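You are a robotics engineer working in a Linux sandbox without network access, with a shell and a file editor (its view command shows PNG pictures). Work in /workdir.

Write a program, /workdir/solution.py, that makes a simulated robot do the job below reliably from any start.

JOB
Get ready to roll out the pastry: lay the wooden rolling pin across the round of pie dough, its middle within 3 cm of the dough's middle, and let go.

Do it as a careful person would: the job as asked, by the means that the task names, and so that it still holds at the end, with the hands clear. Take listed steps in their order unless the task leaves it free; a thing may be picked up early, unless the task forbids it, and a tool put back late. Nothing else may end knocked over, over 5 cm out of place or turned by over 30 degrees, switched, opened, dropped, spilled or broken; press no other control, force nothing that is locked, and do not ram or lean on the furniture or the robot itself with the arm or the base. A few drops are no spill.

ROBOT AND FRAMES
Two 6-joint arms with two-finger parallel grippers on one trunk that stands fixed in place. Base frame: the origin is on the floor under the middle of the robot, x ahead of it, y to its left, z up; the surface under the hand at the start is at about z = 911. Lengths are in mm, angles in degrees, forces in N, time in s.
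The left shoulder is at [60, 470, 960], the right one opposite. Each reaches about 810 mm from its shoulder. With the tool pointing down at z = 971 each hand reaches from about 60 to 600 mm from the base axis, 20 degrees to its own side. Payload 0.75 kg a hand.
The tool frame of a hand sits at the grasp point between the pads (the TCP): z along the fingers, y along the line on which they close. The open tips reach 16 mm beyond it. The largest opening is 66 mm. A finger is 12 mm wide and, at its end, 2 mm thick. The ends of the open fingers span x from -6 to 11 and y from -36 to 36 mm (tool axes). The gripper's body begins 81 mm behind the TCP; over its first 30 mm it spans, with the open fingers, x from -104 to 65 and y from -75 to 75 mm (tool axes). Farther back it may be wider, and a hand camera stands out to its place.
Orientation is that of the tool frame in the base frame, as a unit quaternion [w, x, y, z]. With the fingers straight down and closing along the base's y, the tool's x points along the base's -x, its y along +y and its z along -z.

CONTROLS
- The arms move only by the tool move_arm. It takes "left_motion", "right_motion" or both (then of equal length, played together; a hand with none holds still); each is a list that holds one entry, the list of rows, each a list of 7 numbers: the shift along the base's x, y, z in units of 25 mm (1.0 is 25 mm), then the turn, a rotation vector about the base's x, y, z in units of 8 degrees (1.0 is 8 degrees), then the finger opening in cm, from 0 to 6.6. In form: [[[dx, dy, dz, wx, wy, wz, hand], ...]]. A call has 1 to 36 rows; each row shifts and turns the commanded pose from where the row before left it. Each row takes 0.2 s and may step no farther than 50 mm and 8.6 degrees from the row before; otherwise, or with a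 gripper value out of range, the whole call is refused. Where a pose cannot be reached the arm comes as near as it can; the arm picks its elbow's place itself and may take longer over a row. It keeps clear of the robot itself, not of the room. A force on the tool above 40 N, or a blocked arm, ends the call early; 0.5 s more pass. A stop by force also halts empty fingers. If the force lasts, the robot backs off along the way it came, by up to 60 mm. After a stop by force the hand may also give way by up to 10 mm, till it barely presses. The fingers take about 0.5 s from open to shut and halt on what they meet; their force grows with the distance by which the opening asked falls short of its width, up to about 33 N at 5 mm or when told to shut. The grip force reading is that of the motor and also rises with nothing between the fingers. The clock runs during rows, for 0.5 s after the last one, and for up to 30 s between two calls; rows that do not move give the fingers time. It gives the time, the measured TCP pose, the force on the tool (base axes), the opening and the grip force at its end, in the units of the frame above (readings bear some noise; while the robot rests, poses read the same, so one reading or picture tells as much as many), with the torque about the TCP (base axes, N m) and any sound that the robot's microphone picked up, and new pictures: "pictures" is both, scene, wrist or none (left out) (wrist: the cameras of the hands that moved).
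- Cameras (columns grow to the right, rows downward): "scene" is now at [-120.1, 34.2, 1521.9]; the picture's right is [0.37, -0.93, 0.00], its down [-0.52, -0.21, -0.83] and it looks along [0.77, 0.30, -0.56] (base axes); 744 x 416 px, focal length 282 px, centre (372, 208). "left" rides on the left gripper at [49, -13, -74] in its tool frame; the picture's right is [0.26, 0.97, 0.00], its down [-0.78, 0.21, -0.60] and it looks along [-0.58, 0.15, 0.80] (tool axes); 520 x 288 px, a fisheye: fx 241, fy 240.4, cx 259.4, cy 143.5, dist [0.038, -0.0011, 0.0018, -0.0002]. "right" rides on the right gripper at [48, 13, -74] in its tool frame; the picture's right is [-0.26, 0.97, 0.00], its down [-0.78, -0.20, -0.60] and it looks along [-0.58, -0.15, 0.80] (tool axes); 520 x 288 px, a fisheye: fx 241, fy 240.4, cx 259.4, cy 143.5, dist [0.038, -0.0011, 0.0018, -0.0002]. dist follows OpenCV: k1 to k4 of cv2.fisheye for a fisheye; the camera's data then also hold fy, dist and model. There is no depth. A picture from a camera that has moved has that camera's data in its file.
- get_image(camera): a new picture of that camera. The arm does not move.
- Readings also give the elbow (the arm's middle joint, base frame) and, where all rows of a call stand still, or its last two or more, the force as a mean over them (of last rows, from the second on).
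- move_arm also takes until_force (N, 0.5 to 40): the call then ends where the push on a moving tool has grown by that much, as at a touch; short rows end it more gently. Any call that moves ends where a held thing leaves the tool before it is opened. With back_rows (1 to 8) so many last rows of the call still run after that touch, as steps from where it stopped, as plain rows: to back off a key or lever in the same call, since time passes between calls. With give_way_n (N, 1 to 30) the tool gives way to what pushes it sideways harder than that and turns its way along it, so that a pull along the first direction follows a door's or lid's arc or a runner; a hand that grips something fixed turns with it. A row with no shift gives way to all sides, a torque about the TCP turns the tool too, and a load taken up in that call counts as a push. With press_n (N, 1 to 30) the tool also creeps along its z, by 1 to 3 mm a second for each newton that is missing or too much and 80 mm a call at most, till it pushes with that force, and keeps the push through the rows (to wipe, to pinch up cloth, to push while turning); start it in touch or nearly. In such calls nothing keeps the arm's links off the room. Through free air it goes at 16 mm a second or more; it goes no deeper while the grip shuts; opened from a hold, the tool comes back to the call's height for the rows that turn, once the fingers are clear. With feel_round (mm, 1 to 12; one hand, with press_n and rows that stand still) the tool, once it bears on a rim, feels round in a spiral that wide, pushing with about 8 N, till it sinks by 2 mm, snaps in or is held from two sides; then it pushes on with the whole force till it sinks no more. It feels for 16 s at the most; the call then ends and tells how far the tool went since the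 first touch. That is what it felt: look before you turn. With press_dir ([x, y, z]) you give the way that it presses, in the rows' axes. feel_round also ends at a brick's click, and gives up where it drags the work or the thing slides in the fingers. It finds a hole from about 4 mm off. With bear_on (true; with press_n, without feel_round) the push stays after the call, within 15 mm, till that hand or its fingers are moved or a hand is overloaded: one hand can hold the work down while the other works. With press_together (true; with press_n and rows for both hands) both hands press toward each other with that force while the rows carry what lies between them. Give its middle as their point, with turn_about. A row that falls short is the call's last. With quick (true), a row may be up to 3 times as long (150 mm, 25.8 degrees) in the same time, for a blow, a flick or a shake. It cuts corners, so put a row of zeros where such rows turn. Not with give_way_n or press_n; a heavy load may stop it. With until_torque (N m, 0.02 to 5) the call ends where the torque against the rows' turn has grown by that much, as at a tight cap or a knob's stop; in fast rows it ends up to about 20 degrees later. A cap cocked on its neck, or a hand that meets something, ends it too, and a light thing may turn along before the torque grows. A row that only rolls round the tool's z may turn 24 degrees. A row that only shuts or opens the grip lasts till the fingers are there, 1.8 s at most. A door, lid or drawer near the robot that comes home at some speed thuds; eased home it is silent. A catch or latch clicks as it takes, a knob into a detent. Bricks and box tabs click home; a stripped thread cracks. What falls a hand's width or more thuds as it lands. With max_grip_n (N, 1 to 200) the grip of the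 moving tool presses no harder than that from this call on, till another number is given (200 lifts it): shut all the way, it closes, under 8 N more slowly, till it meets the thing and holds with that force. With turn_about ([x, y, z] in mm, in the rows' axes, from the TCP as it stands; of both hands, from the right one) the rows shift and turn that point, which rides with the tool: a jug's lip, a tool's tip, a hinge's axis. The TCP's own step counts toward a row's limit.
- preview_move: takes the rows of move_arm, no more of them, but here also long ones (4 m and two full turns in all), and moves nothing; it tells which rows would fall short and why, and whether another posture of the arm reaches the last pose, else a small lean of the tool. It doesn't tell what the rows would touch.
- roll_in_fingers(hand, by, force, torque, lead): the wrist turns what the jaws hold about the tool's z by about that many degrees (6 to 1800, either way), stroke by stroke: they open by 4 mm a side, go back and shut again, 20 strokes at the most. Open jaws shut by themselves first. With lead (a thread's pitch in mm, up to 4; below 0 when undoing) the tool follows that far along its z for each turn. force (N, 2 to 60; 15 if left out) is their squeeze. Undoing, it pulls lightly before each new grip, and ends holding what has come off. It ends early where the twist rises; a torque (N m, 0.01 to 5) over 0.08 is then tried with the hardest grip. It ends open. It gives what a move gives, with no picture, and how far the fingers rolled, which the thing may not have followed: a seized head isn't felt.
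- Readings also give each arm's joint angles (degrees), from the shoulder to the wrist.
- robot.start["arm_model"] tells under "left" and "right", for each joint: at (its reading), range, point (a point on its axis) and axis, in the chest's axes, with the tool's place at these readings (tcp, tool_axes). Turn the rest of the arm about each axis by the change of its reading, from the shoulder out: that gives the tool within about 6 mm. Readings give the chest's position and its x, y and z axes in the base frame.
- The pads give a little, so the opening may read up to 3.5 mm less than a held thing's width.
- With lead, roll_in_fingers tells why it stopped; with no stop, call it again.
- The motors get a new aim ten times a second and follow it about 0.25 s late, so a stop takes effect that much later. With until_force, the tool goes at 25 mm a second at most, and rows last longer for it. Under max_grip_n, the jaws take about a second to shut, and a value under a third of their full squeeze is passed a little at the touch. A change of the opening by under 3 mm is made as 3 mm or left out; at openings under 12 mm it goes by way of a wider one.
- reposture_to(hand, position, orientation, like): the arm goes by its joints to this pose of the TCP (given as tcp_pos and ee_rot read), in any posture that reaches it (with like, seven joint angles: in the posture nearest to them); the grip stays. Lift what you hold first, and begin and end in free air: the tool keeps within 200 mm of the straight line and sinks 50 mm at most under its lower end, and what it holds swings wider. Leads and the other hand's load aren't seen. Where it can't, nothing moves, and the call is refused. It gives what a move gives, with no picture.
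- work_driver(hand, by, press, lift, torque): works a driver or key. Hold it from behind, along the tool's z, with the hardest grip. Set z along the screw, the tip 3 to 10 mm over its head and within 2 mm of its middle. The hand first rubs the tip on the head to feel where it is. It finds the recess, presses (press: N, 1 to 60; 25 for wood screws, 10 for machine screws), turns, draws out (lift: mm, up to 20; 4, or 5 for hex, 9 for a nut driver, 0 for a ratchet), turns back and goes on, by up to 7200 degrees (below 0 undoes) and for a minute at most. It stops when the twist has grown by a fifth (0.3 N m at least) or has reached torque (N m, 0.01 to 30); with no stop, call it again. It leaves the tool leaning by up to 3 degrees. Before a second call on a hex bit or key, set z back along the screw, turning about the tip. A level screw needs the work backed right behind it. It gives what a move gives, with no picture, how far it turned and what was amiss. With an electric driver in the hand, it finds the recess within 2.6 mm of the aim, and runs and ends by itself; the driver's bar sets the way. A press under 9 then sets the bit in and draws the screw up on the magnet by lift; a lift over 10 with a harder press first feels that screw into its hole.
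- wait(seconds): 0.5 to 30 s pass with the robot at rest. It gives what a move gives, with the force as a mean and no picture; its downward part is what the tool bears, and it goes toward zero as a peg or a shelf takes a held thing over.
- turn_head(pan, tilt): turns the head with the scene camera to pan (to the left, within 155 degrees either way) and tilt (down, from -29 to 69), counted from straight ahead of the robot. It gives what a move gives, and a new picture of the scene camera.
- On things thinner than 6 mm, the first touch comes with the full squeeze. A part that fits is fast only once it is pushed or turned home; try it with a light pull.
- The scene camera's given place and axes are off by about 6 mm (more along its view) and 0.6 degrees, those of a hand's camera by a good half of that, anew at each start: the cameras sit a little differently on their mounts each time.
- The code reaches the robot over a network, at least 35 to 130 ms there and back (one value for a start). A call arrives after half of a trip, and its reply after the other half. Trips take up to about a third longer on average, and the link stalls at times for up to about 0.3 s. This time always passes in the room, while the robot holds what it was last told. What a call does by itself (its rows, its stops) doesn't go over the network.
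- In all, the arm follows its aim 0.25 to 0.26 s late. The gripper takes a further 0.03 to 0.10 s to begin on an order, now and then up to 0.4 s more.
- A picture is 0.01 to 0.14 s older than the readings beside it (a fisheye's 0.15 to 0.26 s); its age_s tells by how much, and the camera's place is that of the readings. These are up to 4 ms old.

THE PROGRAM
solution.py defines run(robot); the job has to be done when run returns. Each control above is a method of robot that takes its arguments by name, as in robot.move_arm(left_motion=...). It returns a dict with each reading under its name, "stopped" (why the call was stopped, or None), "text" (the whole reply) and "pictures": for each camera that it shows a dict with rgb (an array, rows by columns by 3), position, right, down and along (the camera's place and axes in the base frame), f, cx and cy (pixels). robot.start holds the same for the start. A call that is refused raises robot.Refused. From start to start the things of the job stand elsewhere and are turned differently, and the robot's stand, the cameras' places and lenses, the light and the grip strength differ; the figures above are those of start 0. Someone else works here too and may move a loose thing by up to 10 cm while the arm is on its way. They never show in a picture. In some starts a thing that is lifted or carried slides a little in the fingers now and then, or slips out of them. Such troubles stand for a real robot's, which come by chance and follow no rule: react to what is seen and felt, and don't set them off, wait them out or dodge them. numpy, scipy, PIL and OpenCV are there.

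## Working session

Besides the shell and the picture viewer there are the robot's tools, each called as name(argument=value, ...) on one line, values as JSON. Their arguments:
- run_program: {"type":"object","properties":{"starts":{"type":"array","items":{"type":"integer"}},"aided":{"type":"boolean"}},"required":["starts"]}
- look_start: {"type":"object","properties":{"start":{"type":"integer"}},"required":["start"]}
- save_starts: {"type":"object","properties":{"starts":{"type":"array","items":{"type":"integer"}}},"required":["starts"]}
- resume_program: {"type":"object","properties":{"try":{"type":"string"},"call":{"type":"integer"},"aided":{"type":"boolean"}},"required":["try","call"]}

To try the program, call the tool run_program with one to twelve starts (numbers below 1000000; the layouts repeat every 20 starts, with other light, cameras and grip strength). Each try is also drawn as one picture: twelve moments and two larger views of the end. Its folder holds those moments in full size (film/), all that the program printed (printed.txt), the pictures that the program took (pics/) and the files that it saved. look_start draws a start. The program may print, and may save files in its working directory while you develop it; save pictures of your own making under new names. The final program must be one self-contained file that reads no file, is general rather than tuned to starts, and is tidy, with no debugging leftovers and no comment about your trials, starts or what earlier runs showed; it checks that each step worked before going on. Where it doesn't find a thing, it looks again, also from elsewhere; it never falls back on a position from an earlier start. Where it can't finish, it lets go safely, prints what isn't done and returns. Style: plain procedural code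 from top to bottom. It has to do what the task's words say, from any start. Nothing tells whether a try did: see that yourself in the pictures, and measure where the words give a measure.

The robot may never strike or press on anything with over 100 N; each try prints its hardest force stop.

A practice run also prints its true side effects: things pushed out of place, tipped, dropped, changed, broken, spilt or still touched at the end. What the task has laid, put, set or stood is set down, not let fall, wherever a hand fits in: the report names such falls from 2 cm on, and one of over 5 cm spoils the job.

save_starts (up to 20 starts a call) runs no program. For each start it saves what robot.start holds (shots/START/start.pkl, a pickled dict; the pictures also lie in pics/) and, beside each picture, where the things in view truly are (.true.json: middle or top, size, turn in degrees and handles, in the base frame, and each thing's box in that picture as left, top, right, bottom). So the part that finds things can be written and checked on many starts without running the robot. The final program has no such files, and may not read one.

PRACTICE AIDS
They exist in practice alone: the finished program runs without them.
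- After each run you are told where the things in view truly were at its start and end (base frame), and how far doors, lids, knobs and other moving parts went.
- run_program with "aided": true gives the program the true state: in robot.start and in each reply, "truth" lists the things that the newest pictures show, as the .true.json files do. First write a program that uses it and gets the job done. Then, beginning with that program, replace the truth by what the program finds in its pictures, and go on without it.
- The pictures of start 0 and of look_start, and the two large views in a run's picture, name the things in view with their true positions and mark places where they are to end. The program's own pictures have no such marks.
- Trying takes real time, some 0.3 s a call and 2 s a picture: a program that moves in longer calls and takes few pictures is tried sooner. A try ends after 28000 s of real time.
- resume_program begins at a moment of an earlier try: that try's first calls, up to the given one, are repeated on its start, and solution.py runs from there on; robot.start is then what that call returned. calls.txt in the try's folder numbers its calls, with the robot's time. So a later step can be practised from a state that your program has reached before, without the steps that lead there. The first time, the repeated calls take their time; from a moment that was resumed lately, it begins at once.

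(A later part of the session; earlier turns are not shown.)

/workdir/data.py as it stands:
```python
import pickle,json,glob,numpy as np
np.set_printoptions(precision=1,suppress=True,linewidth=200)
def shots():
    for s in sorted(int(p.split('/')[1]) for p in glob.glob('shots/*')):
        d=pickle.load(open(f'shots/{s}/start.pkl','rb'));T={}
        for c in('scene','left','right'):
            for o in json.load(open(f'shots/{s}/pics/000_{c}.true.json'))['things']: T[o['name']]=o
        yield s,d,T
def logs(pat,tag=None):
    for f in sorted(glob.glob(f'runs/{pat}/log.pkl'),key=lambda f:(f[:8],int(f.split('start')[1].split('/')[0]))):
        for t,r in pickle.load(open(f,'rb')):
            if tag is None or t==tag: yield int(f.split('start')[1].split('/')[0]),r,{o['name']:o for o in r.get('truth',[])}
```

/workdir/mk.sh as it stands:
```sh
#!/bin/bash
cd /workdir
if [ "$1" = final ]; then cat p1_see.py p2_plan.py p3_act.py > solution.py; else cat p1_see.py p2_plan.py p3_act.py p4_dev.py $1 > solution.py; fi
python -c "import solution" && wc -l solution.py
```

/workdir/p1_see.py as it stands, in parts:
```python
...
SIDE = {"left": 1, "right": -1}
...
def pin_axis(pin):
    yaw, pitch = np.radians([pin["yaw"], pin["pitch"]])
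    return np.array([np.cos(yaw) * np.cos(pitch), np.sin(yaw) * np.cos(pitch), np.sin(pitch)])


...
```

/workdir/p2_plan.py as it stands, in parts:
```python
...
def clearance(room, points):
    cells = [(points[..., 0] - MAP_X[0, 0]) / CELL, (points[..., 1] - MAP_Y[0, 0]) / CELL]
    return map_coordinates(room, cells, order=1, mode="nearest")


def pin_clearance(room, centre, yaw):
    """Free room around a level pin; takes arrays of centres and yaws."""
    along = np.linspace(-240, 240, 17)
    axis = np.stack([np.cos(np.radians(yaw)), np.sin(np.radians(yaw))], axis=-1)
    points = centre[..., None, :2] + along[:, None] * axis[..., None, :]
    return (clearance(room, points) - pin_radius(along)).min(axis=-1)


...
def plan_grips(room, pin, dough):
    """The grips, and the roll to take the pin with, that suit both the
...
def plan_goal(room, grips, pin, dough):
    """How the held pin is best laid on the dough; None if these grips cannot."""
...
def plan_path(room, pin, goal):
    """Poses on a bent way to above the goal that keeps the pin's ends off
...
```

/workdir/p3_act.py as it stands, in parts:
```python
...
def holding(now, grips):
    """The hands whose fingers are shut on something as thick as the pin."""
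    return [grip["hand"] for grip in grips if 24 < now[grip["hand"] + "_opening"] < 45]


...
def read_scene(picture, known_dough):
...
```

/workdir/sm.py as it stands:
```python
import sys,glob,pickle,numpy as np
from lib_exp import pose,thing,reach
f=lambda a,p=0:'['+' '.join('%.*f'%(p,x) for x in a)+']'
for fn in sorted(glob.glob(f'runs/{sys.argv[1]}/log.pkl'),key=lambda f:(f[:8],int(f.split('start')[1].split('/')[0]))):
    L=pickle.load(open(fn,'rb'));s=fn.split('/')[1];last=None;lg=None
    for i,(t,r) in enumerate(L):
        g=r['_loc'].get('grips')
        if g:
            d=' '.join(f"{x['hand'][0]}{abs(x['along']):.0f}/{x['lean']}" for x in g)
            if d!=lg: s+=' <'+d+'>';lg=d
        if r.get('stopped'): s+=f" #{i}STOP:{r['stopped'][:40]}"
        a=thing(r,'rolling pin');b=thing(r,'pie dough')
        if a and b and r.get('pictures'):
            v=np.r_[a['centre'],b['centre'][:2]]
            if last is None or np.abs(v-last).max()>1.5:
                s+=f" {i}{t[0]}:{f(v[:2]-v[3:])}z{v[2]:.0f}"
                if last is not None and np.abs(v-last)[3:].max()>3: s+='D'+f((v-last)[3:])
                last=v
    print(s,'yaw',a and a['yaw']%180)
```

```bash
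cd /workdir && ./mk.sh final && cp solution.py good_v1.py && cat > t16.py <<'E'
from data import *
import os,sys
exec(open('p1_see.py').read()+open('p2_plan.py').read()+open('p3_act.py').read())
from multiprocessing import Pool
S={}
for fn in sorted(glob.glob('runs/0*_start[45]?/log.pkl')):
    if fn[5:8] in('009','014','015'): S[int(fn[14:16])%20]=fn
def one(k):
    pic=[r for t,r in pickle.load(open(S[k],'rb')) if t=='survey'][0]['pictures']['scene']
    sc=read_scene(pic,None);room,pin,d=sc['room'],sc['pin'],sc['dough']
    grips,pin['roll']=plan_grips(room,pin,d)
    name=lambda pl:'X' if pl is None else '2' if len(pl[0])==2 else pl[0][0]['hand'][0].upper()
    s=f'{k:2d} {name((grips,))} dough'
    for R in(50,100):
        s+=' '
        for a in np.radians(np.arange(0,360,45)):
            dd=dict(d,centre=d['centre']+R*np.array([np.cos(a),np.sin(a),0]))
            if clearance(room,dd['centre'][None])[0]<55 or dd['centre'][0]-pin['centre'][0]<80: s+='_';continue
            g=plan_goal(room,grips,pin,dd)
            if g is None: s+=name(plan_grips(room,pin,dd))
            else: s+='.' if plan_path(room,pin,g)[0]['centre'][2]<980 else '^'
    s+='  pin'
    for R in(50,100):
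        s+=' '
        for a in np.radians(np.arange(0,360,45)):
            pp=dict(pin,centre=pin['centre']+R*np.array([np.cos(a),np.sin(a),0]))
            if pin_clearance(room,pp['centre'],np.array([pp['yaw']]))[0]<-5 or d['centre'][0]-pp['centre'][0]<80 or pp['centre'][0]<250: s+='_';continue
            s+=name(plan_grips(room,pp,d))
    return s
for s in Pool().map(one,sorted(S)): print(s)
E
time python t16.py
```

```text
720 solution.py
 0 2 dough ........ .L.._...  pin 22222222 _L222222
 1 2 dough X.....XX XX...RRX  pin 2222_2_2 222_2___
 2 L dough ........ ...._...  pin LLLLLL_L ___LLL__
 3 2 dough ........ ...___..  pin 2222_22_ __2___2_
 4 2 dough ........ ...._...  pin 222222__ __22_2__
 5 L dough ........ ...._...  pin LLLLLLLL _LLLLL_L
 6 2 dough ........ ........  pin 22_22222 2__2_222
 7 L dough ........ ^....^^X  pin LLLL_LL_ LLL___L_
 8 L dough ........ ...._...  pin L222L___ _L22L___
 9 2 dough ........ ......LX  pin 22222222 2222_2__
10 2 dough ........ ......LX  pin 2__22222 2___2222
11 L dough ...._... ...___..  pin _LLLLLLL ___LLL__
12 2 dough .LL..... .LL._...  pin 222222LL __22_2_L
13 2 dough ........ ...___..  pin 2__2_222 ______2_
14 2 dough X.....R. XX....RX  pin 22222222 222222__
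15 2 dough ...._... ...___..  pin ___22222 ___2_22_
16 2 dough ........ ........  pin 22222222 222___2_
17 2 dough ...._... .L.___..  pin _2_22222 ______2_
18 2 dough ......XX X..._.XX  pin 2__22222 ___22222
19 2 dough LLL..... XLLL...X  pin 2222_22L 222___2_
real	0m37.370s
user	1m5.675s
sys	0m1.189s
```

```bash
cd /workdir && cat > x_fault.py <<'E'

MODES = {406: 'dropL', 391: 'dropLR', 419: 'dropL', 294: 'pin', 342: 'dough', 431: 'bal', 333: 'off', 425: 'off'}
exec(MODE_OVERRIDE) if 'MODE_OVERRIDE' in dir() else None
_real_run = _run
def _run(robot):
    global carry_to, read_scene, plan_goal, aim_grip
    px = [o for o in robot.start['truth'] if o['name'] == 'rolling pin'][0]['centre'][0]
    mode = MODES[round(px)]; print('MODE', mode); n = [0]
    _c, _r, _g, _a = carry_to, read_scene, plan_goal, aim_grip
    if mode.startswith('drop'):
        def carry_to(robot, now, grips, pin, within):
            n[0] += 1
            if n[0] == (5 if 'late' in mode else 4):
                hands = [h for h in SIDE if h[0].upper() in mode]
                row = lambda o, d: {h + '_motion': [[[d, 0., 0., 0., 0., 0., o if h in hands else 0.]] * 3] for h in [g['hand'] for g in grips]}
                robot.move_arm(**row(6.6, .4)); now.update(robot.move_arm(**row(0., 0.), pictures='scene'))
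                if len(holding(now, grips)) < len(grips): return False
            return _c(robot, now, grips, pin, within)
    if mode in ('pin', 'dough', 'pin2', 'pin3'):
        def read_scene(p, k):
            s = _r(p, k); n[0] += 1
            if n[0] == 1: s[mode[:3] if mode != 'dough' else mode]['centre'] += {'pin': [10, -70, 0], 'pin2': [-95, 0, 0], 'pin3': [0, 40, 0], 'dough': [60, -70, 0]}[mode]
            return s
    if mode.startswith('off'):
        def plan_goal(room, grips, pin, dough):
            n[0] += 1
            if n[0] == 1:
                for g in grips: g['shift'] = g['shift'] + ([-25, 25, 0] if mode == 'off' else [0, -70, 0])
            return _g(room, grips, pin, dough)
    if mode == 'bal':
        def aim_grip(now, grip, pin, lengthwise=False):
            ok = _a(now, grip, pin, lengthwise)
            if lengthwise: grip['shift'] = grip['shift'] + 20 * pin_axis(pin)
            return ok
    _real_run(robot)
E
./mk.sh x_fault.py
```

```text
786 solution.py
```

run_program(starts=[60,61,62,63,64,65,66,68], aided=true)

```text
start 60: the program ran to its end; ended at 108 s after 64 calls; force stops 0; side effects: none; picture: runs/016_start60/film.png
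truly, at the start (base frame, mm): rolling pin middle [406.0, 145.0, 931.0], turned -90.0 degrees; pie dough middle [577.0, 127.0, 918.0]; baking unit top drawer middle [481.0, 240.0, 744.0], slid to 0.0 (shut 0.0, open 420.0); oven mode dial middle [224.0, -362.0, 817.0], turned to 0.0 degrees (shut 0.0, open 270.0); front left hob knob middle [388.0, -428.0, 924.0], turned to 0.0 degrees (shut 0.0, open 180.0); cherry pie middle [579.0, 570.0, 939.0], turned -90.0 degrees
truly, at the end (base frame, mm): rolling pin middle [581.0, 120.0, 943.0], turned -104.0 degrees; pie dough middle [578.0, 127.0, 918.0]; front left hob knob middle [388.0, -428.0, 924.0], turned to 0.0 degrees (shut 0.0, open 180.0); back left hob knob middle [388.0, -518.0, 924.0], turned to 0.0 degrees (shut 0.0, open 180.0); back right hob knob middle [388.0, -608.0, 924.0], turned to 0.0 degrees (shut 0.0, open 180.0); front right hob knob middle [388.0, -698.0, 924.0], turned to 0.0 degrees (shut 0.0, open 180.0); cherry pie middle [579.0, 570.0, 939.0], turned -90.0 degrees; oven mode dial middle [224.0, -362.0, 817.0], turned to 0.0 degrees (shut 0.0, open 270.0); white pie dish middle [579.0, 570.0, 932.0], turned -90.0 degrees; hob grate middle [624.0, -384.0, 931.0], turned -90.0 degrees; oven temperature dial middle [224.0, -702.0, 817.0], turned to 0.0 degrees (shut 0.0, open 260.0)
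truly, parts that move: baking unit top drawer slides from 0 (shut) to 420 (open) mm: 0 at the start, 0 to 0 on the way, 0 at the end; oven mode dial turns from 0 (shut) to 270 (open) degrees: 0 at the start, 0 to 0 on the way, 0 at the end; front left hob knob turns from 0 (shut) to 180 (open) degrees: 0 at the start, 0 to 0 on the way, 0 at the end; back left hob knob turns from 0 (shut) to 180 (open) degrees: 0 at the start, 0 to 0 on the way, 0 at the end; front right hob knob turns from 0 (shut) to 180 (open) degrees: 0 at the start, 0 to 0 on the way, 0 at the end; oven temperature dial turns from 0 (shut) to 260 (open) degrees: 0 at the start, 0 to 0 on the way, 0 at the end; back right hob knob turns from 0 (shut) to 180 (open) degrees: 0 at the start, 0 to 0 on the way, 0 at the end; baking unit middle drawer slides from 0 (shut) to 420 (open) mm: 0 at the start, 0 to 0 on the way, 0 at the end
MODE dropL
Starting over: the pin slipped or was held up on its way
The pin lies across the dough, 9 mm from its middle.

start 61: the program ran to its end; ended at 89 s after 61 calls; force stops 0; side effects: none; picture: runs/016_start61/film.png
truly, at the start (base frame, mm): rolling pin middle [391.0, -6.0, 931.0], turned -90.0 degrees; pie dough middle [669.0, -50.0, 918.0]; front left hob knob middle [388.0, -528.0, 924.0], turned to 0.0 degrees (shut 0.0, open 180.0); oven mode dial middle [224.0, -462.0, 817.0], turned to 0.0 degrees (shut 0.0, open 270.0); baking unit top drawer middle [481.0, 140.0, 744.0], slid to 0.0 (shut 0.0, open 420.0)
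truly, at the end (base frame, mm): rolling pin middle [665.0, -55.0, 944.0], turned -78.0 degrees; pie dough middle [669.0, -50.0, 918.0]; front left hob knob middle [388.0, -528.0, 924.0], turned to 0.0 degrees (shut 0.0, open 180.0); back left hob knob middle [388.0, -618.0, 924.0], turned to 0.0 degrees (shut 0.0, open 180.0); back right hob knob middle [388.0, -708.0, 924.0], turned to 0.0 degrees (shut 0.0, open 180.0); oven mode dial middle [224.0, -462.0, 817.0], turned to 0.0 degrees (shut 0.0, open 270.0); cherry pie middle [575.0, 470.0, 939.0], turned -90.0 degrees; white pie dish middle [575.0, 470.0, 932.0], turned -90.0 degrees; hob grate middle [624.0, -484.0, 931.0], turned -90.0 degrees; front right hob knob middle [388.0, -798.0, 924.0], turned to 0.0 degrees (shut 0.0, open 180.0); pastry strip middle [476.0, 797.0, 916.0]
truly, parts that move: front left hob knob turns from 0 (shut) to 180 (open) degrees: 0 at the start, 0 to 0 on the way, 0 at the end; oven mode dial turns from 0 (shut) to 270 (open) degrees: 0 at the start, 0 to 0 on the way, 0 at the end; baking unit top drawer slides from 0 (shut) to 420 (open) mm: 0 at the start, 0 to 0 on the way, 0 at the end; back left hob knob turns from 0 (shut) to 180 (open) degrees: 0 at the start, 0 to 0 on the way, 0 at the end; back right hob knob turns from 0 (shut) to 180 (open) degrees: 0 at the start, 0 to 0 on the way, 0 at the end; front right hob knob turns from 0 (shut) to 180 (open) degrees: 0 at the start, 0 to 0 on the way, 0 at the end; baking unit middle drawer slides from 0 (shut) to 420 (open) mm: 0 at the start, 0 to 0 on the way, 0 at the end
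MODE dropLR
Starting over: the pin slipped or was held up on its way
The pin lies across the dough, 7 mm from its middle.

start 62: the program ran to its end; ended at 91 s after 64 calls; force stops 0; side effects: none; picture: runs/016_start62/film.png
truly, at the start (base frame, mm): rolling pin middle [419.0, 81.0, 931.0], turned -90.0 degrees; pie dough middle [580.0, 181.0, 918.0]; cherry pie middle [485.0, 509.0, 939.0], turned -90.0 degrees; white pie dish middle [485.0, 509.0, 932.0], turned -90.0 degrees; baking unit top drawer middle [531.0, 240.0, 744.0], slid to 0.0 (shut 0.0, open 420.0); oven mode dial middle [274.0, -362.0, 817.0], turned to 0.0 degrees (shut 0.0, open 270.0); front left hob knob middle [438.0, -428.0, 924.0], turned to 0.0 degrees (shut 0.0, open 180.0)
truly, at the end (base frame, mm): rolling pin middle [591.0, 188.0, 944.0], turned -42.0 degrees; pie dough middle [580.0, 181.0, 918.0]; back left hob knob middle [438.0, -518.0, 924.0], turned to 0.0 degrees (shut 0.0, open 180.0); front left hob knob middle [438.0, -428.0, 924.0], turned to 0.0 degrees (shut 0.0, open 180.0); back right hob knob middle [438.0, -608.0, 924.0], turned to 0.0 degrees (shut 0.0, open 180.0); cherry pie middle [485.0, 509.0, 939.0], turned -90.0 degrees; white pie dish middle [485.0, 509.0, 932.0], turned -90.0 degrees; front right hob knob middle [438.0, -698.0, 924.0], turned to 0.0 degrees (shut 0.0, open 180.0); oven mode dial middle [274.0, -362.0, 817.0], turned to 0.0 degrees (shut 0.0, open 270.0); oven temperature dial middle [274.0, -702.0, 817.0], turned to 0.0 degrees (shut 0.0, open 260.0); hob grate middle [673.0, -384.0, 931.0], turned -90.0 degrees
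truly, parts that move: baking unit top drawer slides from 0 (shut) to 420 (open) mm: 0 at the start, 0 to 0 on the way, 0 at the end; oven mode dial turns from 0 (shut) to 270 (open) degrees: 0 at the start, 0 to 0 on the way, 0 at the end; front left hob knob turns from 0 (shut) to 180 (open) degrees: 0 at the start, 0 to 0 on the way, 0 at the end; back right hob knob turns from 0 (shut) to 180 (open) degrees: 0 at the start, 0 to 0 on the way, 0 at the end; front right hob knob turns from 0 (shut) to 180 (open) degrees: 0 at the start, 0 to 0 on the way, 0 at the end; oven temperature dial turns from 0 (shut) to 260 (open) degrees: 0 at the start, 0 to 0 on the way, 0 at the end; back left hob knob turns from 0 (shut) to 180 (open) degrees: 0 at the start, 0 to 0 on the way, 0 at the end
MODE dropL
Starting over: the pin slipped or was held up on its way
The pin lies across the dough, 16 mm from its middle.

start 63: the program ran to its end; ended at 70 s after 42 calls; force stops 0; side effects: none; picture: runs/016_start63/film.png
truly, at the start (base frame, mm): rolling pin middle [294.0, 49.0, 931.0], turned -90.0 degrees; pie dough middle [443.0, 77.0, 918.0]; baking unit top drawer middle [481.0, 240.0, 744.0], slid to 0.0 (shut 0.0, open 420.0); oven mode dial middle [224.0, -362.0, 817.0], turned to 0.0 degrees (shut 0.0, open 270.0); front left hob knob middle [388.0, -428.0, 924.0], turned to 0.0 degrees (shut 0.0, open 180.0); cherry pie middle [354.0, 570.0, 939.0], turned -90.0 degrees; white pie dish middle [354.0, 570.0, 932.0], turned -90.0 degrees
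truly, at the end (base frame, mm): rolling pin middle [447.0, 79.0, 945.0], turned -113.0 degrees; pie dough middle [443.0, 77.0, 918.0]; front left hob knob middle [388.0, -428.0, 924.0], turned to 0.0 degrees (shut 0.0, open 180.0); back left hob knob middle [388.0, -518.0, 924.0], turned to 0.0 degrees (shut 0.0, open 180.0); cherry pie middle [354.0, 570.0, 939.0], turned -90.0 degrees; white pie dish middle [354.0, 570.0, 932.0], turned -90.0 degrees; back right hob knob middle [388.0, -608.0, 924.0], turned to 0.0 degrees (shut 0.0, open 180.0); front right hob knob middle [388.0, -698.0, 924.0], turned to 0.0 degrees (shut 0.0, open 180.0); oven mode dial middle [224.0, -362.0, 817.0], turned to 0.0 degrees (shut 0.0, open 270.0); flour bowl middle [599.0, 530.0, 944.0], turned -90.0 degrees; hob grate middle [623.0, -384.0, 931.0], turned -90.0 degrees; egg wash ramekin middle [559.0, 675.0, 933.0], turned -90.0 degrees; oven temperature dial middle [224.0, -702.0, 817.0], turned to 0.0 degrees (shut 0.0, open 260.0)
truly, parts that move: baking unit top drawer slides from 0 (shut) to 420 (open) mm: 0 at the start, 0 to 0 on the way, 0 at the end; oven mode dial turns from 0 (shut) to 270 (open) degrees: 0 at the start, 0 to 0 on the way, 0 at the end; front left hob knob turns from 0 (shut) to 180 (open) degrees: 0 at the start, 0 to 0 on the way, 0 at the end; back left hob knob turns from 0 (shut) to 180 (open) degrees: 0 at the start, 0 to 0 on the way, 0 at the end; back right hob knob turns from 0 (shut) to 180 (open) degrees: 0 at the start, 0 to 0 on the way, 0 at the end; front right hob knob turns from 0 (shut) to 180 (open) degrees: 0 at the start, 0 to 0 on the way, 0 at the end; oven temperature dial turns from 0 (shut) to 260 (open) degrees: 0 at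 the start, 0 to 0 on the way, 0 at the end
MODE pin
Starting over: the pin has moved
The pin lies across the dough, 14 mm from its middle.

start 64: the program ran to its end; ended at 59 s after 38 calls; force stops 0; side effects: none; picture: runs/016_start64/film.png
truly, at the start (base frame, mm): rolling pin middle [342.0, 82.0, 931.0], turned -90.0 degrees; pie dough middle [494.0, 89.0, 918.0]; cherry pie middle [435.0, 515.0, 939.0], turned -90.0 degrees; white pie dish middle [435.0, 515.0, 932.0], turned -90.0 degrees; front left hob knob middle [388.0, -428.0, 924.0], turned to 0.0 degrees (shut 0.0, open 180.0); oven mode dial middle [224.0, -362.0, 817.0], turned to 0.0 degrees (shut 0.0, open 270.0); baking unit top drawer middle [481.0, 240.0, 744.0], slid to 0.0 (shut 0.0, open 420.0)
truly, at the end (base frame, mm): rolling pin middle [494.0, 87.0, 945.0], turned -96.0 degrees; pie dough middle [494.0, 89.0, 918.0]; front left hob knob middle [388.0, -428.0, 924.0], turned to 0.0 degrees (shut 0.0, open 180.0); back left hob knob middle [388.0, -518.0, 924.0], turned to 0.0 degrees (shut 0.0, open 180.0); cherry pie middle [435.0, 515.0, 939.0], turned -90.0 degrees; white pie dish middle [435.0, 515.0, 932.0], turned -90.0 degrees; back right hob knob middle [388.0, -608.0, 924.0], turned to 0.0 degrees (shut 0.0, open 180.0); front right hob knob middle [388.0, -698.0, 924.0], turned to 0.0 degrees (shut 0.0, open 180.0); oven mode dial middle [224.0, -362.0, 817.0], turned to 0.0 degrees (shut 0.0, open 270.0); hob grate middle [623.0, -384.0, 931.0], turned -90.0 degrees; oven temperature dial middle [224.0, -702.0, 817.0], turned to 0.0 degrees (shut 0.0, open 260.0); flour bowl middle [680.0, 475.0, 944.0], turned -90.0 degrees; egg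 wash ramekin middle [640.0, 620.0, 933.0], turned -90.0 degrees
truly, parts that move: front left hob knob turns from 0 (shut) to 180 (open) degrees: 0 at the start, 0 to 0 on the way, 0 at the end; oven mode dial turns from 0 (shut) to 270 (open) degrees: 0 at the start, 0 to 0 on the way, 0 at the end; baking unit top drawer slides from 0 (shut) to 420 (open) mm: 0 at the start, 0 to 0 on the way, 0 at the end; back left hob knob turns from 0 (shut) to 180 (open) degrees: 0 at the start, 0 to 0 on the way, 0 at the end; back right hob knob turns from 0 (shut) to 180 (open) degrees: 0 at the start, 0 to 0 on the way, 0 at the end; front right hob knob turns from 0 (shut) to 180 (open) degrees: 0 at the start, 0 to 0 on the way, 0 at the end; oven temperature dial turns from 0 (shut) to 260 (open) degrees: 0 at the start, 0 to 0 on the way, 0 at the end
MODE dough
The pin lies across the dough, 4 mm from its middle.

start 65: the program ran to its end; ended at 149 s after 95 calls; force stops 0; side effects: none; picture: runs/016_start65/film.png
truly, at the start (base frame, mm): rolling pin middle [431.0, 60.0, 931.0], turned -90.0 degrees; pie dough middle [594.0, 193.0, 918.0]; cherry pie middle [483.0, 520.0, 939.0], turned -90.0 degrees; white pie dish middle [483.0, 520.0, 932.0], turned -90.0 degrees; baking unit top drawer middle [481.0, 190.0, 744.0], slid to 0.0 (shut 0.0, open 420.0); oven mode dial middle [224.0, -412.0, 817.0], turned to 0.0 degrees (shut 0.0, open 270.0)
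truly, at the end (base frame, mm): rolling pin middle [592.0, 194.0, 944.0], turned -39.0 degrees; pie dough middle [594.0, 193.0, 918.0]; front left hob knob middle [388.0, -478.0, 924.0], turned to 0.0 degrees (shut 0.0, open 180.0); back left hob knob middle [388.0, -568.0, 924.0], turned to 0.0 degrees (shut 0.0, open 180.0); cherry pie middle [483.0, 520.0, 939.0], turned -90.0 degrees; back right hob knob middle [388.0, -658.0, 924.0], turned to 0.0 degrees (shut 0.0, open 180.0); white pie dish middle [483.0, 520.0, 932.0], turned -90.0 degrees; oven mode dial middle [224.0, -412.0, 817.0], turned to 0.0 degrees (shut 0.0, open 270.0); front right hob knob middle [388.0, -748.0, 924.0], turned to 0.0 degrees (shut 0.0, open 180.0); hob grate middle [623.0, -434.0, 931.0], turned -90.0 degrees; oven temperature dial middle [223.0, -752.0, 817.0], turned to 0.0 degrees (shut 0.0, open 260.0)
truly, parts that move: baking unit top drawer slides from 0 (shut) to 420 (open) mm: 0 at the start, 0 to 0 on the way, 0 at the end; oven mode dial turns from 0 (shut) to 270 (open) degrees: 0 at the start, 0 to 0 on the way, 0 at the end; front left hob knob turns from 0 (shut) to 180 (open) degrees: 0 at the start, 0 to 0 on the way, 0 at the end; back left hob knob turns from 0 (shut) to 180 (open) degrees: 0 at the start, 0 to 0 on the way, 0 at the end; back right hob knob turns from 0 (shut) to 180 (open) degrees: 0 at the start, 0 to 0 on the way, 0 at the end; front right hob knob turns from 0 (shut) to 180 (open) degrees: 0 at the start, 0 to 0 on the way, 0 at the end; baking unit middle drawer slides from 0 (shut) to 420 (open) mm: 0 at the start, 0 to 0 on the way, 0 at the end; oven temperature dial turns from 0 (shut) to 260 (open) degrees: 0 at the start, 0 to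 0 on the way, 0 at the end
MODE bal
The pin lies across the dough, 5 mm from its middle.

start 66: the program ran to its end; ended at 94 s after 59 calls; force stops 0; side effects: none; picture: runs/016_start66/film.png
truly, at the start (base frame, mm): rolling pin middle [333.0, 53.0, 931.0], turned -90.0 degrees; pie dough middle [554.0, 19.0, 918.0]; cherry pie middle [386.0, 470.0, 939.0], turned -90.0 degrees; white pie dish middle [386.0, 470.0, 932.0], turned -90.0 degrees; baking unit top drawer middle [481.0, 140.0, 744.0], slid to 0.0 (shut 0.0, open 420.0); flour bowl middle [631.0, 430.0, 944.0], turned -90.0 degrees
truly, at the end (base frame, mm): rolling pin middle [557.0, 27.0, 941.0], turned -92.0 degrees; pie dough middle [554.0, 19.0, 917.0]; cherry pie middle [386.0, 470.0, 939.0], turned -90.0 degrees; white pie dish middle [386.0, 470.0, 932.0], turned -90.0 degrees; front left hob knob middle [388.0, -528.0, 924.0], turned to 0.0 degrees (shut 0.0, open 180.0); back left hob knob middle [388.0, -618.0, 924.0], turned to 0.0 degrees (shut 0.0, open 180.0); back right hob knob middle [388.0, -708.0, 924.0], turned to 0.0 degrees (shut 0.0, open 180.0); oven mode dial middle [224.0, -462.0, 817.0], turned to 0.0 degrees (shut 0.0, open 270.0); egg wash ramekin middle [591.0, 575.0, 933.0], turned -90.0 degrees; hob grate middle [624.0, -484.0, 931.0], turned -90.0 degrees; flour bowl middle [631.0, 430.0, 944.0], turned -90.0 degrees; pastry strip middle [286.0, 797.0, 916.0]; pastry strip middle [333.0, 796.0, 916.0]; front right hob knob middle [388.0, -798.0, 924.0], turned to 0.0 degrees (shut 0.0, open 180.0); pastry strip middle [377.0, 800.0, 916.0]; pastry strip middle [426.0, 797.0, 916.0]
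truly, parts that move: baking unit top drawer slides from 0 (shut) to 420 (open) mm: 0 at the start, 0 to 0 on the way, 0 at the end; front left hob knob turns from 0 (shut) to 180 (open) degrees: 0 at the start, 0 to 0 on the way, 0 at the end; back left hob knob turns from 0 (shut) to 180 (open) degrees: 0 at the start, 0 to 0 on the way, 0 at the end; back right hob knob turns from 0 (shut) to 180 (open) degrees: 0 at the start, 0 to 0 on the way, 0 at the end; oven mode dial turns from 0 (shut) to 270 (open) degrees: 0 at the start, 0 to 0 on the way, 0 at the end; front right hob knob turns from 0 (shut) to 180 (open) degrees: 0 at the start, 0 to 0 on the way, 0 at the end
MODE off
The pin lies across the dough, 1 mm from its middle.

start 68: the program ran to its end; ended at 115 s after 74 calls; force stops 0; side effects: none; picture: runs/016_start68/film.png
truly, at the start (base frame, mm): rolling pin middle [425.0, 84.0, 931.0], turned -90.0 degrees; pie dough middle [587.0, 179.0, 918.0]; cherry pie middle [486.0, 570.0, 939.0], turned -90.0 degrees; white pie dish middle [486.0, 570.0, 932.0], turned -90.0 degrees; baking unit top drawer middle [481.0, 240.0, 744.0], slid to 0.0 (shut 0.0, open 420.0); oven mode dial middle [224.0, -362.0, 817.0], turned to 0.0 degrees (shut 0.0, open 270.0); front left hob knob middle [388.0, -428.0, 924.0], turned to 0.0 degrees (shut 0.0, open 180.0)
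truly, at the end (base frame, mm): rolling pin middle [600.0, 192.0, 942.0], turned -61.0 degrees; pie dough middle [587.0, 179.0, 918.0]; front left hob knob middle [388.0, -428.0, 924.0], turned to 0.0 degrees (shut 0.0, open 180.0); back left hob knob middle [388.0, -518.0, 924.0], turned to 0.0 degrees (shut 0.0, open 180.0); back right hob knob middle [388.0, -608.0, 924.0], turned to 0.0 degrees (shut 0.0, open 180.0); cherry pie middle [486.0, 570.0, 939.0], turned -90.0 degrees; white pie dish middle [486.0, 570.0, 932.0], turned -90.0 degrees; front right hob knob middle [388.0, -698.0, 924.0], turned to 0.0 degrees (shut 0.0, open 180.0); oven mode dial middle [224.0, -362.0, 817.0], turned to 0.0 degrees (shut 0.0, open 270.0); hob grate middle [623.0, -384.0, 931.0], turned -90.0 degrees; oven temperature dial middle [224.0, -702.0, 817.0], turned to 0.0 degrees (shut 0.0, open 260.0)
truly, parts that move: baking unit top drawer slides from 0 (shut) to 420 (open) mm: 0 at the start, 0 to 0 on the way, 0 at the end; oven mode dial turns from 0 (shut) to 270 (open) degrees: 0 at the start, 0 to 0 on the way, 0 at the end; front left hob knob turns from 0 (shut) to 180 (open) degrees: 0 at the start, 0 to 0 on the way, 0 at the end; back left hob knob turns from 0 (shut) to 180 (open) degrees: 0 at the start, 0 to 0 on the way, 0 at the end; back right hob knob turns from 0 (shut) to 180 (open) degrees: 0 at the start, 0 to 0 on the way, 0 at the end; front right hob knob turns from 0 (shut) to 180 (open) degrees: 0 at the start, 0 to 0 on the way, 0 at the end; oven temperature dial turns from 0 (shut) to 260 (open) degrees: 0 at the start, 0 to 0 on the way, 0 at the end; baking unit middle drawer slides from 0 (shut) to 420 (open) mm: 0 at the start, 0 to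 0 on the way, 0 at the end
MODE off
The pin lies across the dough, 15 mm from its middle.
```

```bash
cd /workdir && cp good_v1.py solution.py; python sm.py '016*'
```

```text
016_start60 0s:[-171 18]z931 <l135/0 r195/28> 15r:[-169 18]z974 19r:[-109 12]z958 25r:[-102 13]z930 <l195/0 r195/28> 47r:[-101 11]z971 53r:[1 -6]z966 57r:[3 -7]z943 yaw 76.0
016_start61 0s:[-278 44]z931 <l195/20 r195/10> 15r:[-278 44]z972 19r:[-219 55]z931 40r:[-219 54]z974 50r:[-3 -4]z971 53r:[-4 -5]z944 yaw 102.0
016_start62 0s:[-161 -100]z931 <l0/28> 18r:[-159 -101]z976 23r:[-129 -79]z931 46r:[-127 -78]z972 54r:[7 7]z968 57r:[11 6]z945 yaw 138.0
016_start63 0s:[-149 -28]z931 <l195/0 r165/10> <l195/0 r195/0> 25r:[-147 -27]z972 31r:[3 1]z971 35r:[4 2]z945 yaw 67.0
016_start64 0s:[-152 -7]z931 <l195/0 r165/0> 18r:[-151 -7]z975 27r:[1 -3]z972 31r:[0 -2]z945 yaw 84.0
016_start65 0s:[-163 -133]z931 <l0/28> 18r:[-162 -134]z969 31r:[-160 -135]z966 40r:[8 8]z968 43r:[12 8]z944 68r:[13 7]z967 81r:[15 5]z970 85r:[-1 0]z973 88r:[-2 1]z944 yaw 141.0
016_start66 0s:[-221 34]z931 <l195/0 r195/10> 15r:[-220 34]z971 21r:[-29 27]z968 24r:[-25 29]z943 <l195/20 r195/28> 44r:[-25 29]z965 48r:[2 9]z968 52r:[3 8]z941 yaw 88.0
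016_start68 0s:[-162 -95]z931 <l135/0 r165/28> 15r:[-159 -94]z973 23r:[-24 27]z971 27r:[-22 30]z942 35r:[-24 31]z942 <l0/28> #45STOP:stopped in row 2 (left hand): the force  55r:[-22 32]z968 63r:[13 13]z968 67r:[14 13]z942 yaw 119.0
```

```bash
cd /workdir && cat mk.sh && cat solution.py | sed -n 1,380p
```

```text
#!/bin/bash
cd /workdir
if [ "$1" = final ]; then cat p1_see.py p2_plan.py p3_act.py > solution.py; else cat p1_see.py p2_plan.py p3_act.py p4_dev.py $1 > solution.py; fi
python -c "import solution" && wc -l solution.py
"""Lay the rolling pin across the round of pie dough.

The head camera finds the pin, the dough and what stands around them. The pin
is taken near both ends where both arms reach, else by one hand at its balance
point, carried low, lowered till the dough bears it, let go and checked.
Lengths are in mm and angles in degrees, in the base frame.
"""
import itertools

import cv2
import numpy as np
from scipy.ndimage import gaussian_filter, gaussian_filter1d, map_coordinates
from scipy.optimize import least_squares
from scipy.spatial.transform import Rotation

# The things. A "pin" is a dict of its centre, its yaw (towards its left end)
# and its pitch; one that is held also has its roll about its own axis.
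COUNTER_Z = 910.5
PIN_HALF = 250.0
PIN_RADIUS = 20.5
DOUGH_RADIUS = 60.0
DOUGH_Z = COUNTER_Z + 11.0
ON_COUNTER_Z = COUNTER_Z + PIN_RADIUS
ON_DOUGH_Z = ON_COUNTER_Z + 13.0
CARRY_Z = ON_COUNTER_Z + 40.0
DISHES_TOP_Z = COUNTER_Z + 75.0

# The robot.
SIDE = {"left": 1, "right": -1}
SHOULDER = {hand: np.array([60.0, 470.0 * side, 960.0]) for hand, side in SIDE.items()}
WRIST = np.array([0.0, 0.0, -200.0])
LONGEST_REACH = 597.0
WIDE_OPEN = 66.0
PAD = np.array([2.5, 0.0, 3.5])
FINGER_OUTLINE = np.array([[-6, 0, -20], [1, 0, 16], [8.7, 2.1, 19.5], [20.8, 7.8, -20]])
HAND_CORNERS = [(0, -45, 0), (0, 45, 0), (0, -75, -81), (0, 75, -81), (65, 0, -74)]
UP = np.array([0.0, 0.0, 1.0])
POINTING_DOWN = Rotation.from_euler("y", 180, degrees=True)
PARKED = {hand: (np.array([300.0, 470.0 * side, 1158.0]), POINTING_DOWN) for hand, side in SIDE.items()}
HEAD_ANGLES = [(6, 45), (25, 40), (-15, 45), (6, 60)]

# The job.
ATTEMPTS = 6
WELL_CENTRED = 18.0
TOLERANCE = 30.0

# The map of the counter.
CELL = 2.5
MAP_X, MAP_Y = np.meshgrid(np.arange(150, 1000, CELL), np.arange(-600, 750, CELL), indexing="ij")


# ---------------------------------------------------------------- seeing

def pin_radius(along):
    """The pin's radius at a distance from its middle: it tapers to the ends."""
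    return PIN_RADIUS - 5.2 * np.minimum(np.abs(along) / PIN_HALF, 1) ** 2.7


def pin_axis(pin):
    yaw, pitch = np.radians([pin["yaw"], pin["pitch"]])
    return np.array([np.cos(yaw) * np.cos(pitch), np.sin(yaw) * np.cos(pitch), np.sin(pitch)])


def project(view, points):
    """Pixel (column, row) of each point."""
    axes = np.array([view["right"], view["down"], view["along"]])
    local = (points - view["position"]) @ axes.T
    if view.get("model") == "fisheye":
        aside = np.maximum(np.hypot(local[..., 0], local[..., 1]), 1e-6)
        angle = np.arctan2(aside, local[..., 2])
        scale = angle * np.polyval([*view["dist"][::-1], 1], angle ** 2) / aside
    else:
        scale = 1 / np.maximum(local[..., 2], 1.0)
    focal = [view["f"], view.get("fy", view["f"])]
    return local[..., :2] * scale[..., None] * focal + [view["cx"] - 0.5, view["cy"] - 0.5]


def sample(image, pixels):
    """The image's values at the pixels; zero outside it."""
    return map_coordinates(image, [pixels[..., 1], pixels[..., 0]], order=1)


def ramp(value, low, high):
    return np.clip((value - low) / (high - low), 0, 1)


def correlate(values, pattern):
    return cv2.filter2D(values.astype(float), -1, pattern, borderType=cv2.BORDER_CONSTANT)


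def map_points(height):
    return np.dstack([MAP_X, MAP_Y, np.full_like(MAP_X, height)])


def make_view(picture):
    """The picture with its lightness and tints, all relative to the bare counter."""
    rgb = cv2.GaussianBlur(picture["rgb"].astype(np.float32), (0, 0), 0.7) + 8
    pixels = project(picture, map_points(COUNTER_Z)[60:260:4, 160:400:4].reshape(-1, 3))
    counter = np.stack([sample(rgb[..., i], pixels) for i in range(3)], axis=1)
    counter = counter[counter[:, 1] > max(40, 0.5 * np.percentile(counter[:, 1], 95))]
    level = np.median(counter[:, 1]) if len(counter) else 180.0
    counter = counter[counter.max(axis=1) < 258]
    if len(counter) > 20:
        tint = counter[:, 0] / counter[:, 2]
        grey = counter[tint < np.percentile(tint, 30) + 0.08]
        cast = np.median(grey / grey[:, 1:2], axis=0)
        # A burnt-out channel is taken to be as bright as the brightest one.
        rgb = np.where(rgb > 256, (rgb / cast).max(axis=2, keepdims=True), rgb / cast)
    red = np.log(rgb[..., 0] / rgb[..., 1])
    yellow = np.log(rgb[..., 1] / rgb[..., 2])
    return dict(picture, red=red, yellow=yellow, warm=red + yellow, light=rgb[..., 1] / level)


def pin_strip(view, pin, along, across):
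    """Points in the plane through the pin's axis that faces the camera, and
    the camera's place along that axis and its distance from it."""
    axis = pin_axis(pin)
    to_camera = view["position"] - pin["centre"]
    sideways = np.cross(axis, to_camera)
    distance = np.linalg.norm(sideways)
    points = pin["centre"] + along[:, None, None] * axis + across[:, None] * sideways / distance
    return points, to_camera @ axis, distance


def pin_edges(view, pin, search):
    """Rays to the pin's two long edges, sought that far to each side of its axis."""
    along, across = np.arange(-235, 236, 5.0), np.arange(-search, search, 0.5)
    points, _, distance = pin_strip(view, pin, along, across)
    pixels = project(view, points)
    light = sample(view["light"], pixels)
    wood = np.minimum(sample(view["warm"], pixels), 2.5 * sample(view["yellow"], pixels))
    wood = np.clip(wood, 0, 0.45) * ramp(light, 0.1, 0.3)
    slope = gaussian_filter1d(wood, 2.0, axis=1, order=1)
    slope[gaussian_filter1d((light == 0) * 1.0, 2.0, axis=1) > 0.01] = 0
    step = np.cumsum(wood - 0.1, axis=1)
    width = across[None, :] - across[:, None]
    edges = []
    for row, radius in enumerate(pin_radius(along)):
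        expected = 2 * radius / np.sqrt(max(1 - (radius / distance) ** 2, 0.2))
        rise, fall = np.sqrt(np.maximum(slope[row], 0)), np.sqrt(np.maximum(-slope[row], 0))
        score = rise[:, None] * fall[None, :] * (step[row][None, :] - step[row][:, None])
        score[np.abs(width / expected - 1) > 0.3] = 0
        first, last = np.unravel_index(score.argmax(), score.shape)
        if score.max() > 0 and min(rise[first], fall[last]) ** 2 > 0.008:
            edges += [points[row, first], points[row, last]]
    rays = np.reshape(edges, (-1, 3)) - view["position"]
    return rays / np.linalg.norm(rays, axis=1, keepdims=True)


def shift_pin(pin, change):
    """The pin moved sideways and up, and turned in yaw and pitch."""
    sideways = np.cross(UP, pin_axis(pin))
    return dict(pin, centre=pin["centre"] + change[0] * sideways + change[1] * UP,
                yaw=pin["yaw"] + change[2], pitch=pin["pitch"] + change[3])


def ray_gaps(view, pin, rays):
    """How far each ray passes outside the pin, and at what distance from the camera."""
    axis = pin_axis(pin)
    to_camera = view["position"] - pin["centre"]
    slant = rays @ axis
    along = (to_camera @ axis - slant * (rays @ to_camera)) / (1 - slant ** 2)
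    along = np.clip(along, -PIN_HALF, PIN_HALF)
    nearest = along[..., None] * axis - to_camera
    gap = np.linalg.norm(np.cross(nearest, rays), axis=-1) - pin_radius(along)
    return gap, np.linalg.norm(nearest, axis=-1)


def edge_misfit(change, view, pin, rays, doubt):
    gap, distance = ray_gaps(view, shift_pin(pin, change), rays)
    return np.r_[gap / distance * view["f"], change / doubt]


def slide_to_ends(view, pin):
    """The pin slid along its axis to match those of its ends that can be seen."""
    along = np.arange(-400, 400.5, 1.0)
    points, foot, distance = pin_strip(view, pin, along, np.arange(-6, 7, 3.0))
    pixels = project(view, points)
    wood = 2 * ramp(sample(view["warm"], pixels), 0.08, 0.32) - 1
    wood = (wood * ramp(sample(view["light"], pixels), 0.3, 0.5)).mean(axis=1)
    wood[np.abs(along - foot) > 1.8 * distance] = 0
    perspective = distance / (distance + np.array([-11.0, 11.0]))
    low = min(foot + (-PIN_HALF - foot) * perspective)
    high = max(foot + (PIN_HALF - foot) * perspective)
    slides = np.arange(-130, 130.1, 0.5)
    total = np.cumsum(wood)
    score = np.interp(high + slides, along + 0.5, total) - np.interp(low + slides, along + 0.5, total)
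    best = (gaussian_filter1d(score, 4.0) - 0.08 * np.abs(slides)).argmax()
    return dict(pin, centre=pin["centre"] + slides[best] * pin_axis(pin))


def fit_pin(view, guess, doubt):
    """Fit the pin's shape to the picture, near a guess that may be off by
    doubt (sideways, height, yaw, pitch). None where no pin is there."""
    change = np.zeros(4)
    for search, tolerance in ((75, 3.0), (40, 1.0), (34, 0.7)):
        rays = pin_edges(view, shift_pin(guess, change), search)
        if len(rays) < 30:
            return None
        for loss in ("soft_l1", "cauchy"):
            fit = least_squares(edge_misfit, change, loss=loss, f_scale=tolerance,
                                args=(view, guess, rays, np.array(doubt)))
            change = fit.x
        pin = shift_pin(guess, change)
        slid = slide_to_ends(view, pin)
        guess = dict(guess, centre=guess["centre"] + slid["centre"] - pin["centre"])
    matched = np.abs(fit.fun[:-4]) < 2.0
    return slid if matched.sum() >= 30 and matched.mean() > 0.6 else None


def fit_pin_from_head(view, guess):
    """The head camera tells no height, so the guess's height and pitch are kept."""
    return fit_pin(view, guess, (60, 0.01, 20, 0.01))


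def fit_pin_from_hand(view, guess):
    return fit_pin(view, guess, (30, 15, 8, 8))


def find_pin(view, height):
    """Search the whole counter for a long, narrow bar of the colour of wood."""
    pixels = project(view, map_points(height)[::2, ::2])
    red, yellow, light = (sample(view[name], pixels) for name in ("red", "yellow", "light"))
    wood = ramp(red, 0.04, 0.13) * ramp(yellow, 0.05, 0.14) * (red < 0.4) * (light > 0.3)
    x, y = np.mgrid[-54:55, -54:55] * 2 * CELL
    best_score, best = 0.3, None
    for yaw in np.arange(1.0, 180, 2):
        cos, sin = np.cos(np.radians(yaw)), np.sin(np.radians(yaw))
        within, across = np.abs(x * cos + y * sin) < PIN_HALF, np.abs(y * cos - x * sin)
        bar, flanks = within & (across < 20), within & (across > 35) & (across < 60)
        score = correlate(wood, bar / bar.sum() - flanks / flanks.sum())
        if score.max() > best_score:
            row, column = np.unravel_index(score.argmax(), score.shape)
            centre = np.array([MAP_X[2 * row, 0], MAP_Y[0, 2 * column], height])
            best_score, best = score.max(), {"centre": centre, "yaw": yaw, "pitch": 0.0}
    return best and fit_pin_from_head(view, best)


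def behind_pin(view, pin, points, margin):
    rays = points - view["position"]
    return ray_gaps(view, pin, rays / np.linalg.norm(rays, axis=-1, keepdims=True))[0] < margin


def dough_maps(view, pin):
    """Maps of what is as pale yellow as dough, and of what neither the pin
    nor the dark arms hide."""
    points = map_points(DOUGH_Z)
    pixels = project(view, points)
    red, yellow, light = (sample(view[name], pixels) for name in ("red", "yellow", "light"))
    visible = ((light > 0.45) | (red > 0.3)) & ~behind_pin(view, pin, points, 4)
    return ramp(yellow, 0.03, 0.11) * (red < 0.2) * visible, visible


def find_dough(view, pin):
    """The pale yellow disc with bare counter around it, or None: its middle,
    its shape, and a map of the other things of its colour."""
    pale, visible = dough_maps(view, pin)
    radius = np.hypot(*np.mgrid[-36:37, -36:37]) * CELL
    disc = np.tanh((DOUGH_RADIUS - radius) / 8) * (radius < 88)
    inner, outer = np.maximum(disc, 0), np.minimum(disc, 0)
    filled = correlate(2 * pale - visible, inner / inner.sum())
    free = correlate(2 * pale - visible, outer / inner.sum())
    score = gaussian_filter(filled + free, 1.5) * (filled > 0.3) * (free > 0.3)
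    row, column = np.unravel_index(score.argmax(), score.shape)
    if score[row, column] < 1.35:
        return None
    centre = map_points(DOUGH_Z)[row, column]
    shape = np.pad(pale, 36)[row:row + 73, column:column + 73] * (radius < 80)
    others = pale * (np.hypot(MAP_X - centre[0], MAP_Y - centre[1]) > 80)
    return {"centre": centre, "shape": shape, "others": others}


def follow_dough(view, pin, dough):
    """The dough, moved if its shape now fits clearly better somewhere near, or
    None if it is gone. This holds up where the pin hides most of it."""
    pale, visible = dough_maps(view, pin)
    shape = dough["shape"]
    match = correlate(2 * pale * (1 - dough["others"]), shape) - correlate(visible, shape ** 2)
    match /= (shape ** 2).sum()
    distance = np.hypot(MAP_X - dough["centre"][0], MAP_Y - dough["centre"][1])
    score = match - np.interp(distance, [0, 5, 130, 300], [0, 0.04, 0.3, 0.7])
    best = np.unravel_index(score.argmax(), score.shape)
    return dict(dough, centre=map_points(DOUGH_Z)[best]) if match[best] > -0.1 else None


def grow(mask, distance):
    return cv2.distanceTransform((~mask).astype(np.uint8), cv2.DIST_L2, 5) * CELL <= distance


def without_specks(mask):
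    return cv2.morphologyEx(mask.astype(np.uint8), cv2.MORPH_OPEN, np.ones((7, 7), np.uint8)) > 0


def find_obstacles(view, pin, dough):
    """Maps of the coloured things (the dishes) and the dark ones (the hob)."""
    points = map_points(COUNTER_Z + 40)
    pixels = project(view, points)
    red, warm, light = (gaussian_filter(sample(view[name], pixels), 1.5)
                        for name in ("red", "warm", "light"))
    other = ~behind_pin(view, pin, points, 10)
    other &= np.hypot(MAP_X - dough["centre"][0], MAP_Y - dough["centre"][1]) > DOUGH_RADIUS + 60
    pie_with_crust = grow(without_specks(other & (red > 0.4) & (MAP_X > 280)), 26)
    coloured = without_specks(other & (np.abs(warm) > 0.22) & (MAP_X > 300))
    dark = without_specks(other & (light < 0.4) & (MAP_X > 300))
    return pie_with_crust | coloured, dark


def finger_contrast(view, position, rotation, opening, shifts):
    """How well the fingers' outline matches a step from dark to an even
    background, for each shift of it in the tool's axes."""
    image = cv2.GaussianBlur(np.log(view["rgb"].mean(axis=2) + 20), (0, 0), 1.2)
    contrast = np.zeros(len(shifts))
    for side in (-1, 1):
        corners = (FINGER_OUTLINE + [0, opening / 2, 0]) * [1, side, 1]
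        for first, last, count in zip(corners, corners[1:], (12, 4, 12)):
            edge = np.linspace(first, last, 2 * count + 1)[1::2] + shifts[:, None]
            pixels = project(view, position + edge @ rotation.as_matrix().T)
            way = pixels[:, -1:] - pixels[:, :1]
            out = side * way[..., ::-1] * [1, -1] / np.linalg.norm(way, axis=-1, keepdims=True)
            inside, outside, beyond = (sample(image, pixels + far * out) for far in (-2, 2, 16))
            match = np.tanh(4 * (outside - inside)) - np.tanh(4 * np.maximum(beyond - outside, 0))
            contrast += match.sum(axis=1)
    return contrast


def camera_mount_error(view, position, rotation, opening):
    """How far a hand camera sits from its given place (tool axes), told by
    where the open fingers appear in its picture."""
    grid = np.array(list(itertools.product(range(-7, 8), repeat=3)))
    shift = np.zeros(3)
    for spacing in (1.5, 0.3):
        shifts = shift + spacing * grid
        score = finger_contrast(view, position, rotation, opening, shifts)
        shift = shifts[(score - 0.05 * (shifts ** 2).sum(axis=1)).argmax()]
    return -shift


# -------------------------------------------------------------- planning

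def hand_pose(grip, pin):
    """Position and rotation of the tool for a grip on a pin. The grip tells
    the hand, its place along the pin, its lean towards its own end, and what
    its readings differ by. The pin's yaw and roll may be arrays."""
    frame = Rotation.from_euler("ZX", np.stack([pin["yaw"], pin["roll"]], axis=-1), degrees=True)
    facing = 90 + 90 * SIDE[grip["hand"]]
    rotation = frame * Rotation.from_euler("ZY", [facing, 180 - grip["lean"]], degrees=True)
    rotation = rotation * grip["turn"]
    place = pin["centre"] + frame.apply([grip["along"], 0, 0]) + grip["shift"]
    return place - rotation.apply(PAD), rotation


def clearance_map(obstacles):
    return cv2.distanceTransform((~obstacles).astype(np.uint8), cv2.DIST_L2, 5) * CELL


def clearance(room, points):
    cells = [(points[..., 0] - MAP_X[0, 0]) / CELL, (points[..., 1] - MAP_Y[0, 0]) / CELL]
    return map_coordinates(room, cells, order=1, mode="nearest")


def pin_clearance(room, centre, yaw):
    """Free room around a level pin; takes arrays of centres and yaws."""
    along = np.linspace(-240, 240, 17)
    axis = np.stack([np.cos(np.radians(yaw)), np.sin(np.radians(yaw))], axis=-1)
    points = centre[..., None, :2] + along[:, None] * axis[..., None, :]
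    return (clearance(room, points) - pin_radius(along)).min(axis=-1)


def excess(value, limit, unit):
    return (np.maximum(value - limit, 0) / unit) ** 2


def hand_cost(room, grip, pin):
    """Grows as the arm stretches out and as the hand comes near the dishes."""
    position, rotation = hand_pose(grip, pin)
    wrist = position + rotation.apply(WRIST) + 35 * UP
    reach = np.linalg.norm(wrist - SHOULDER[grip["hand"]], axis=-1)
    cost = excess(reach, 525, 15) + np.where(reach > LONGEST_REACH, np.inf, 0)
    for corner in HAND_CORNERS:
        point = position + rotation.apply(corner)
```

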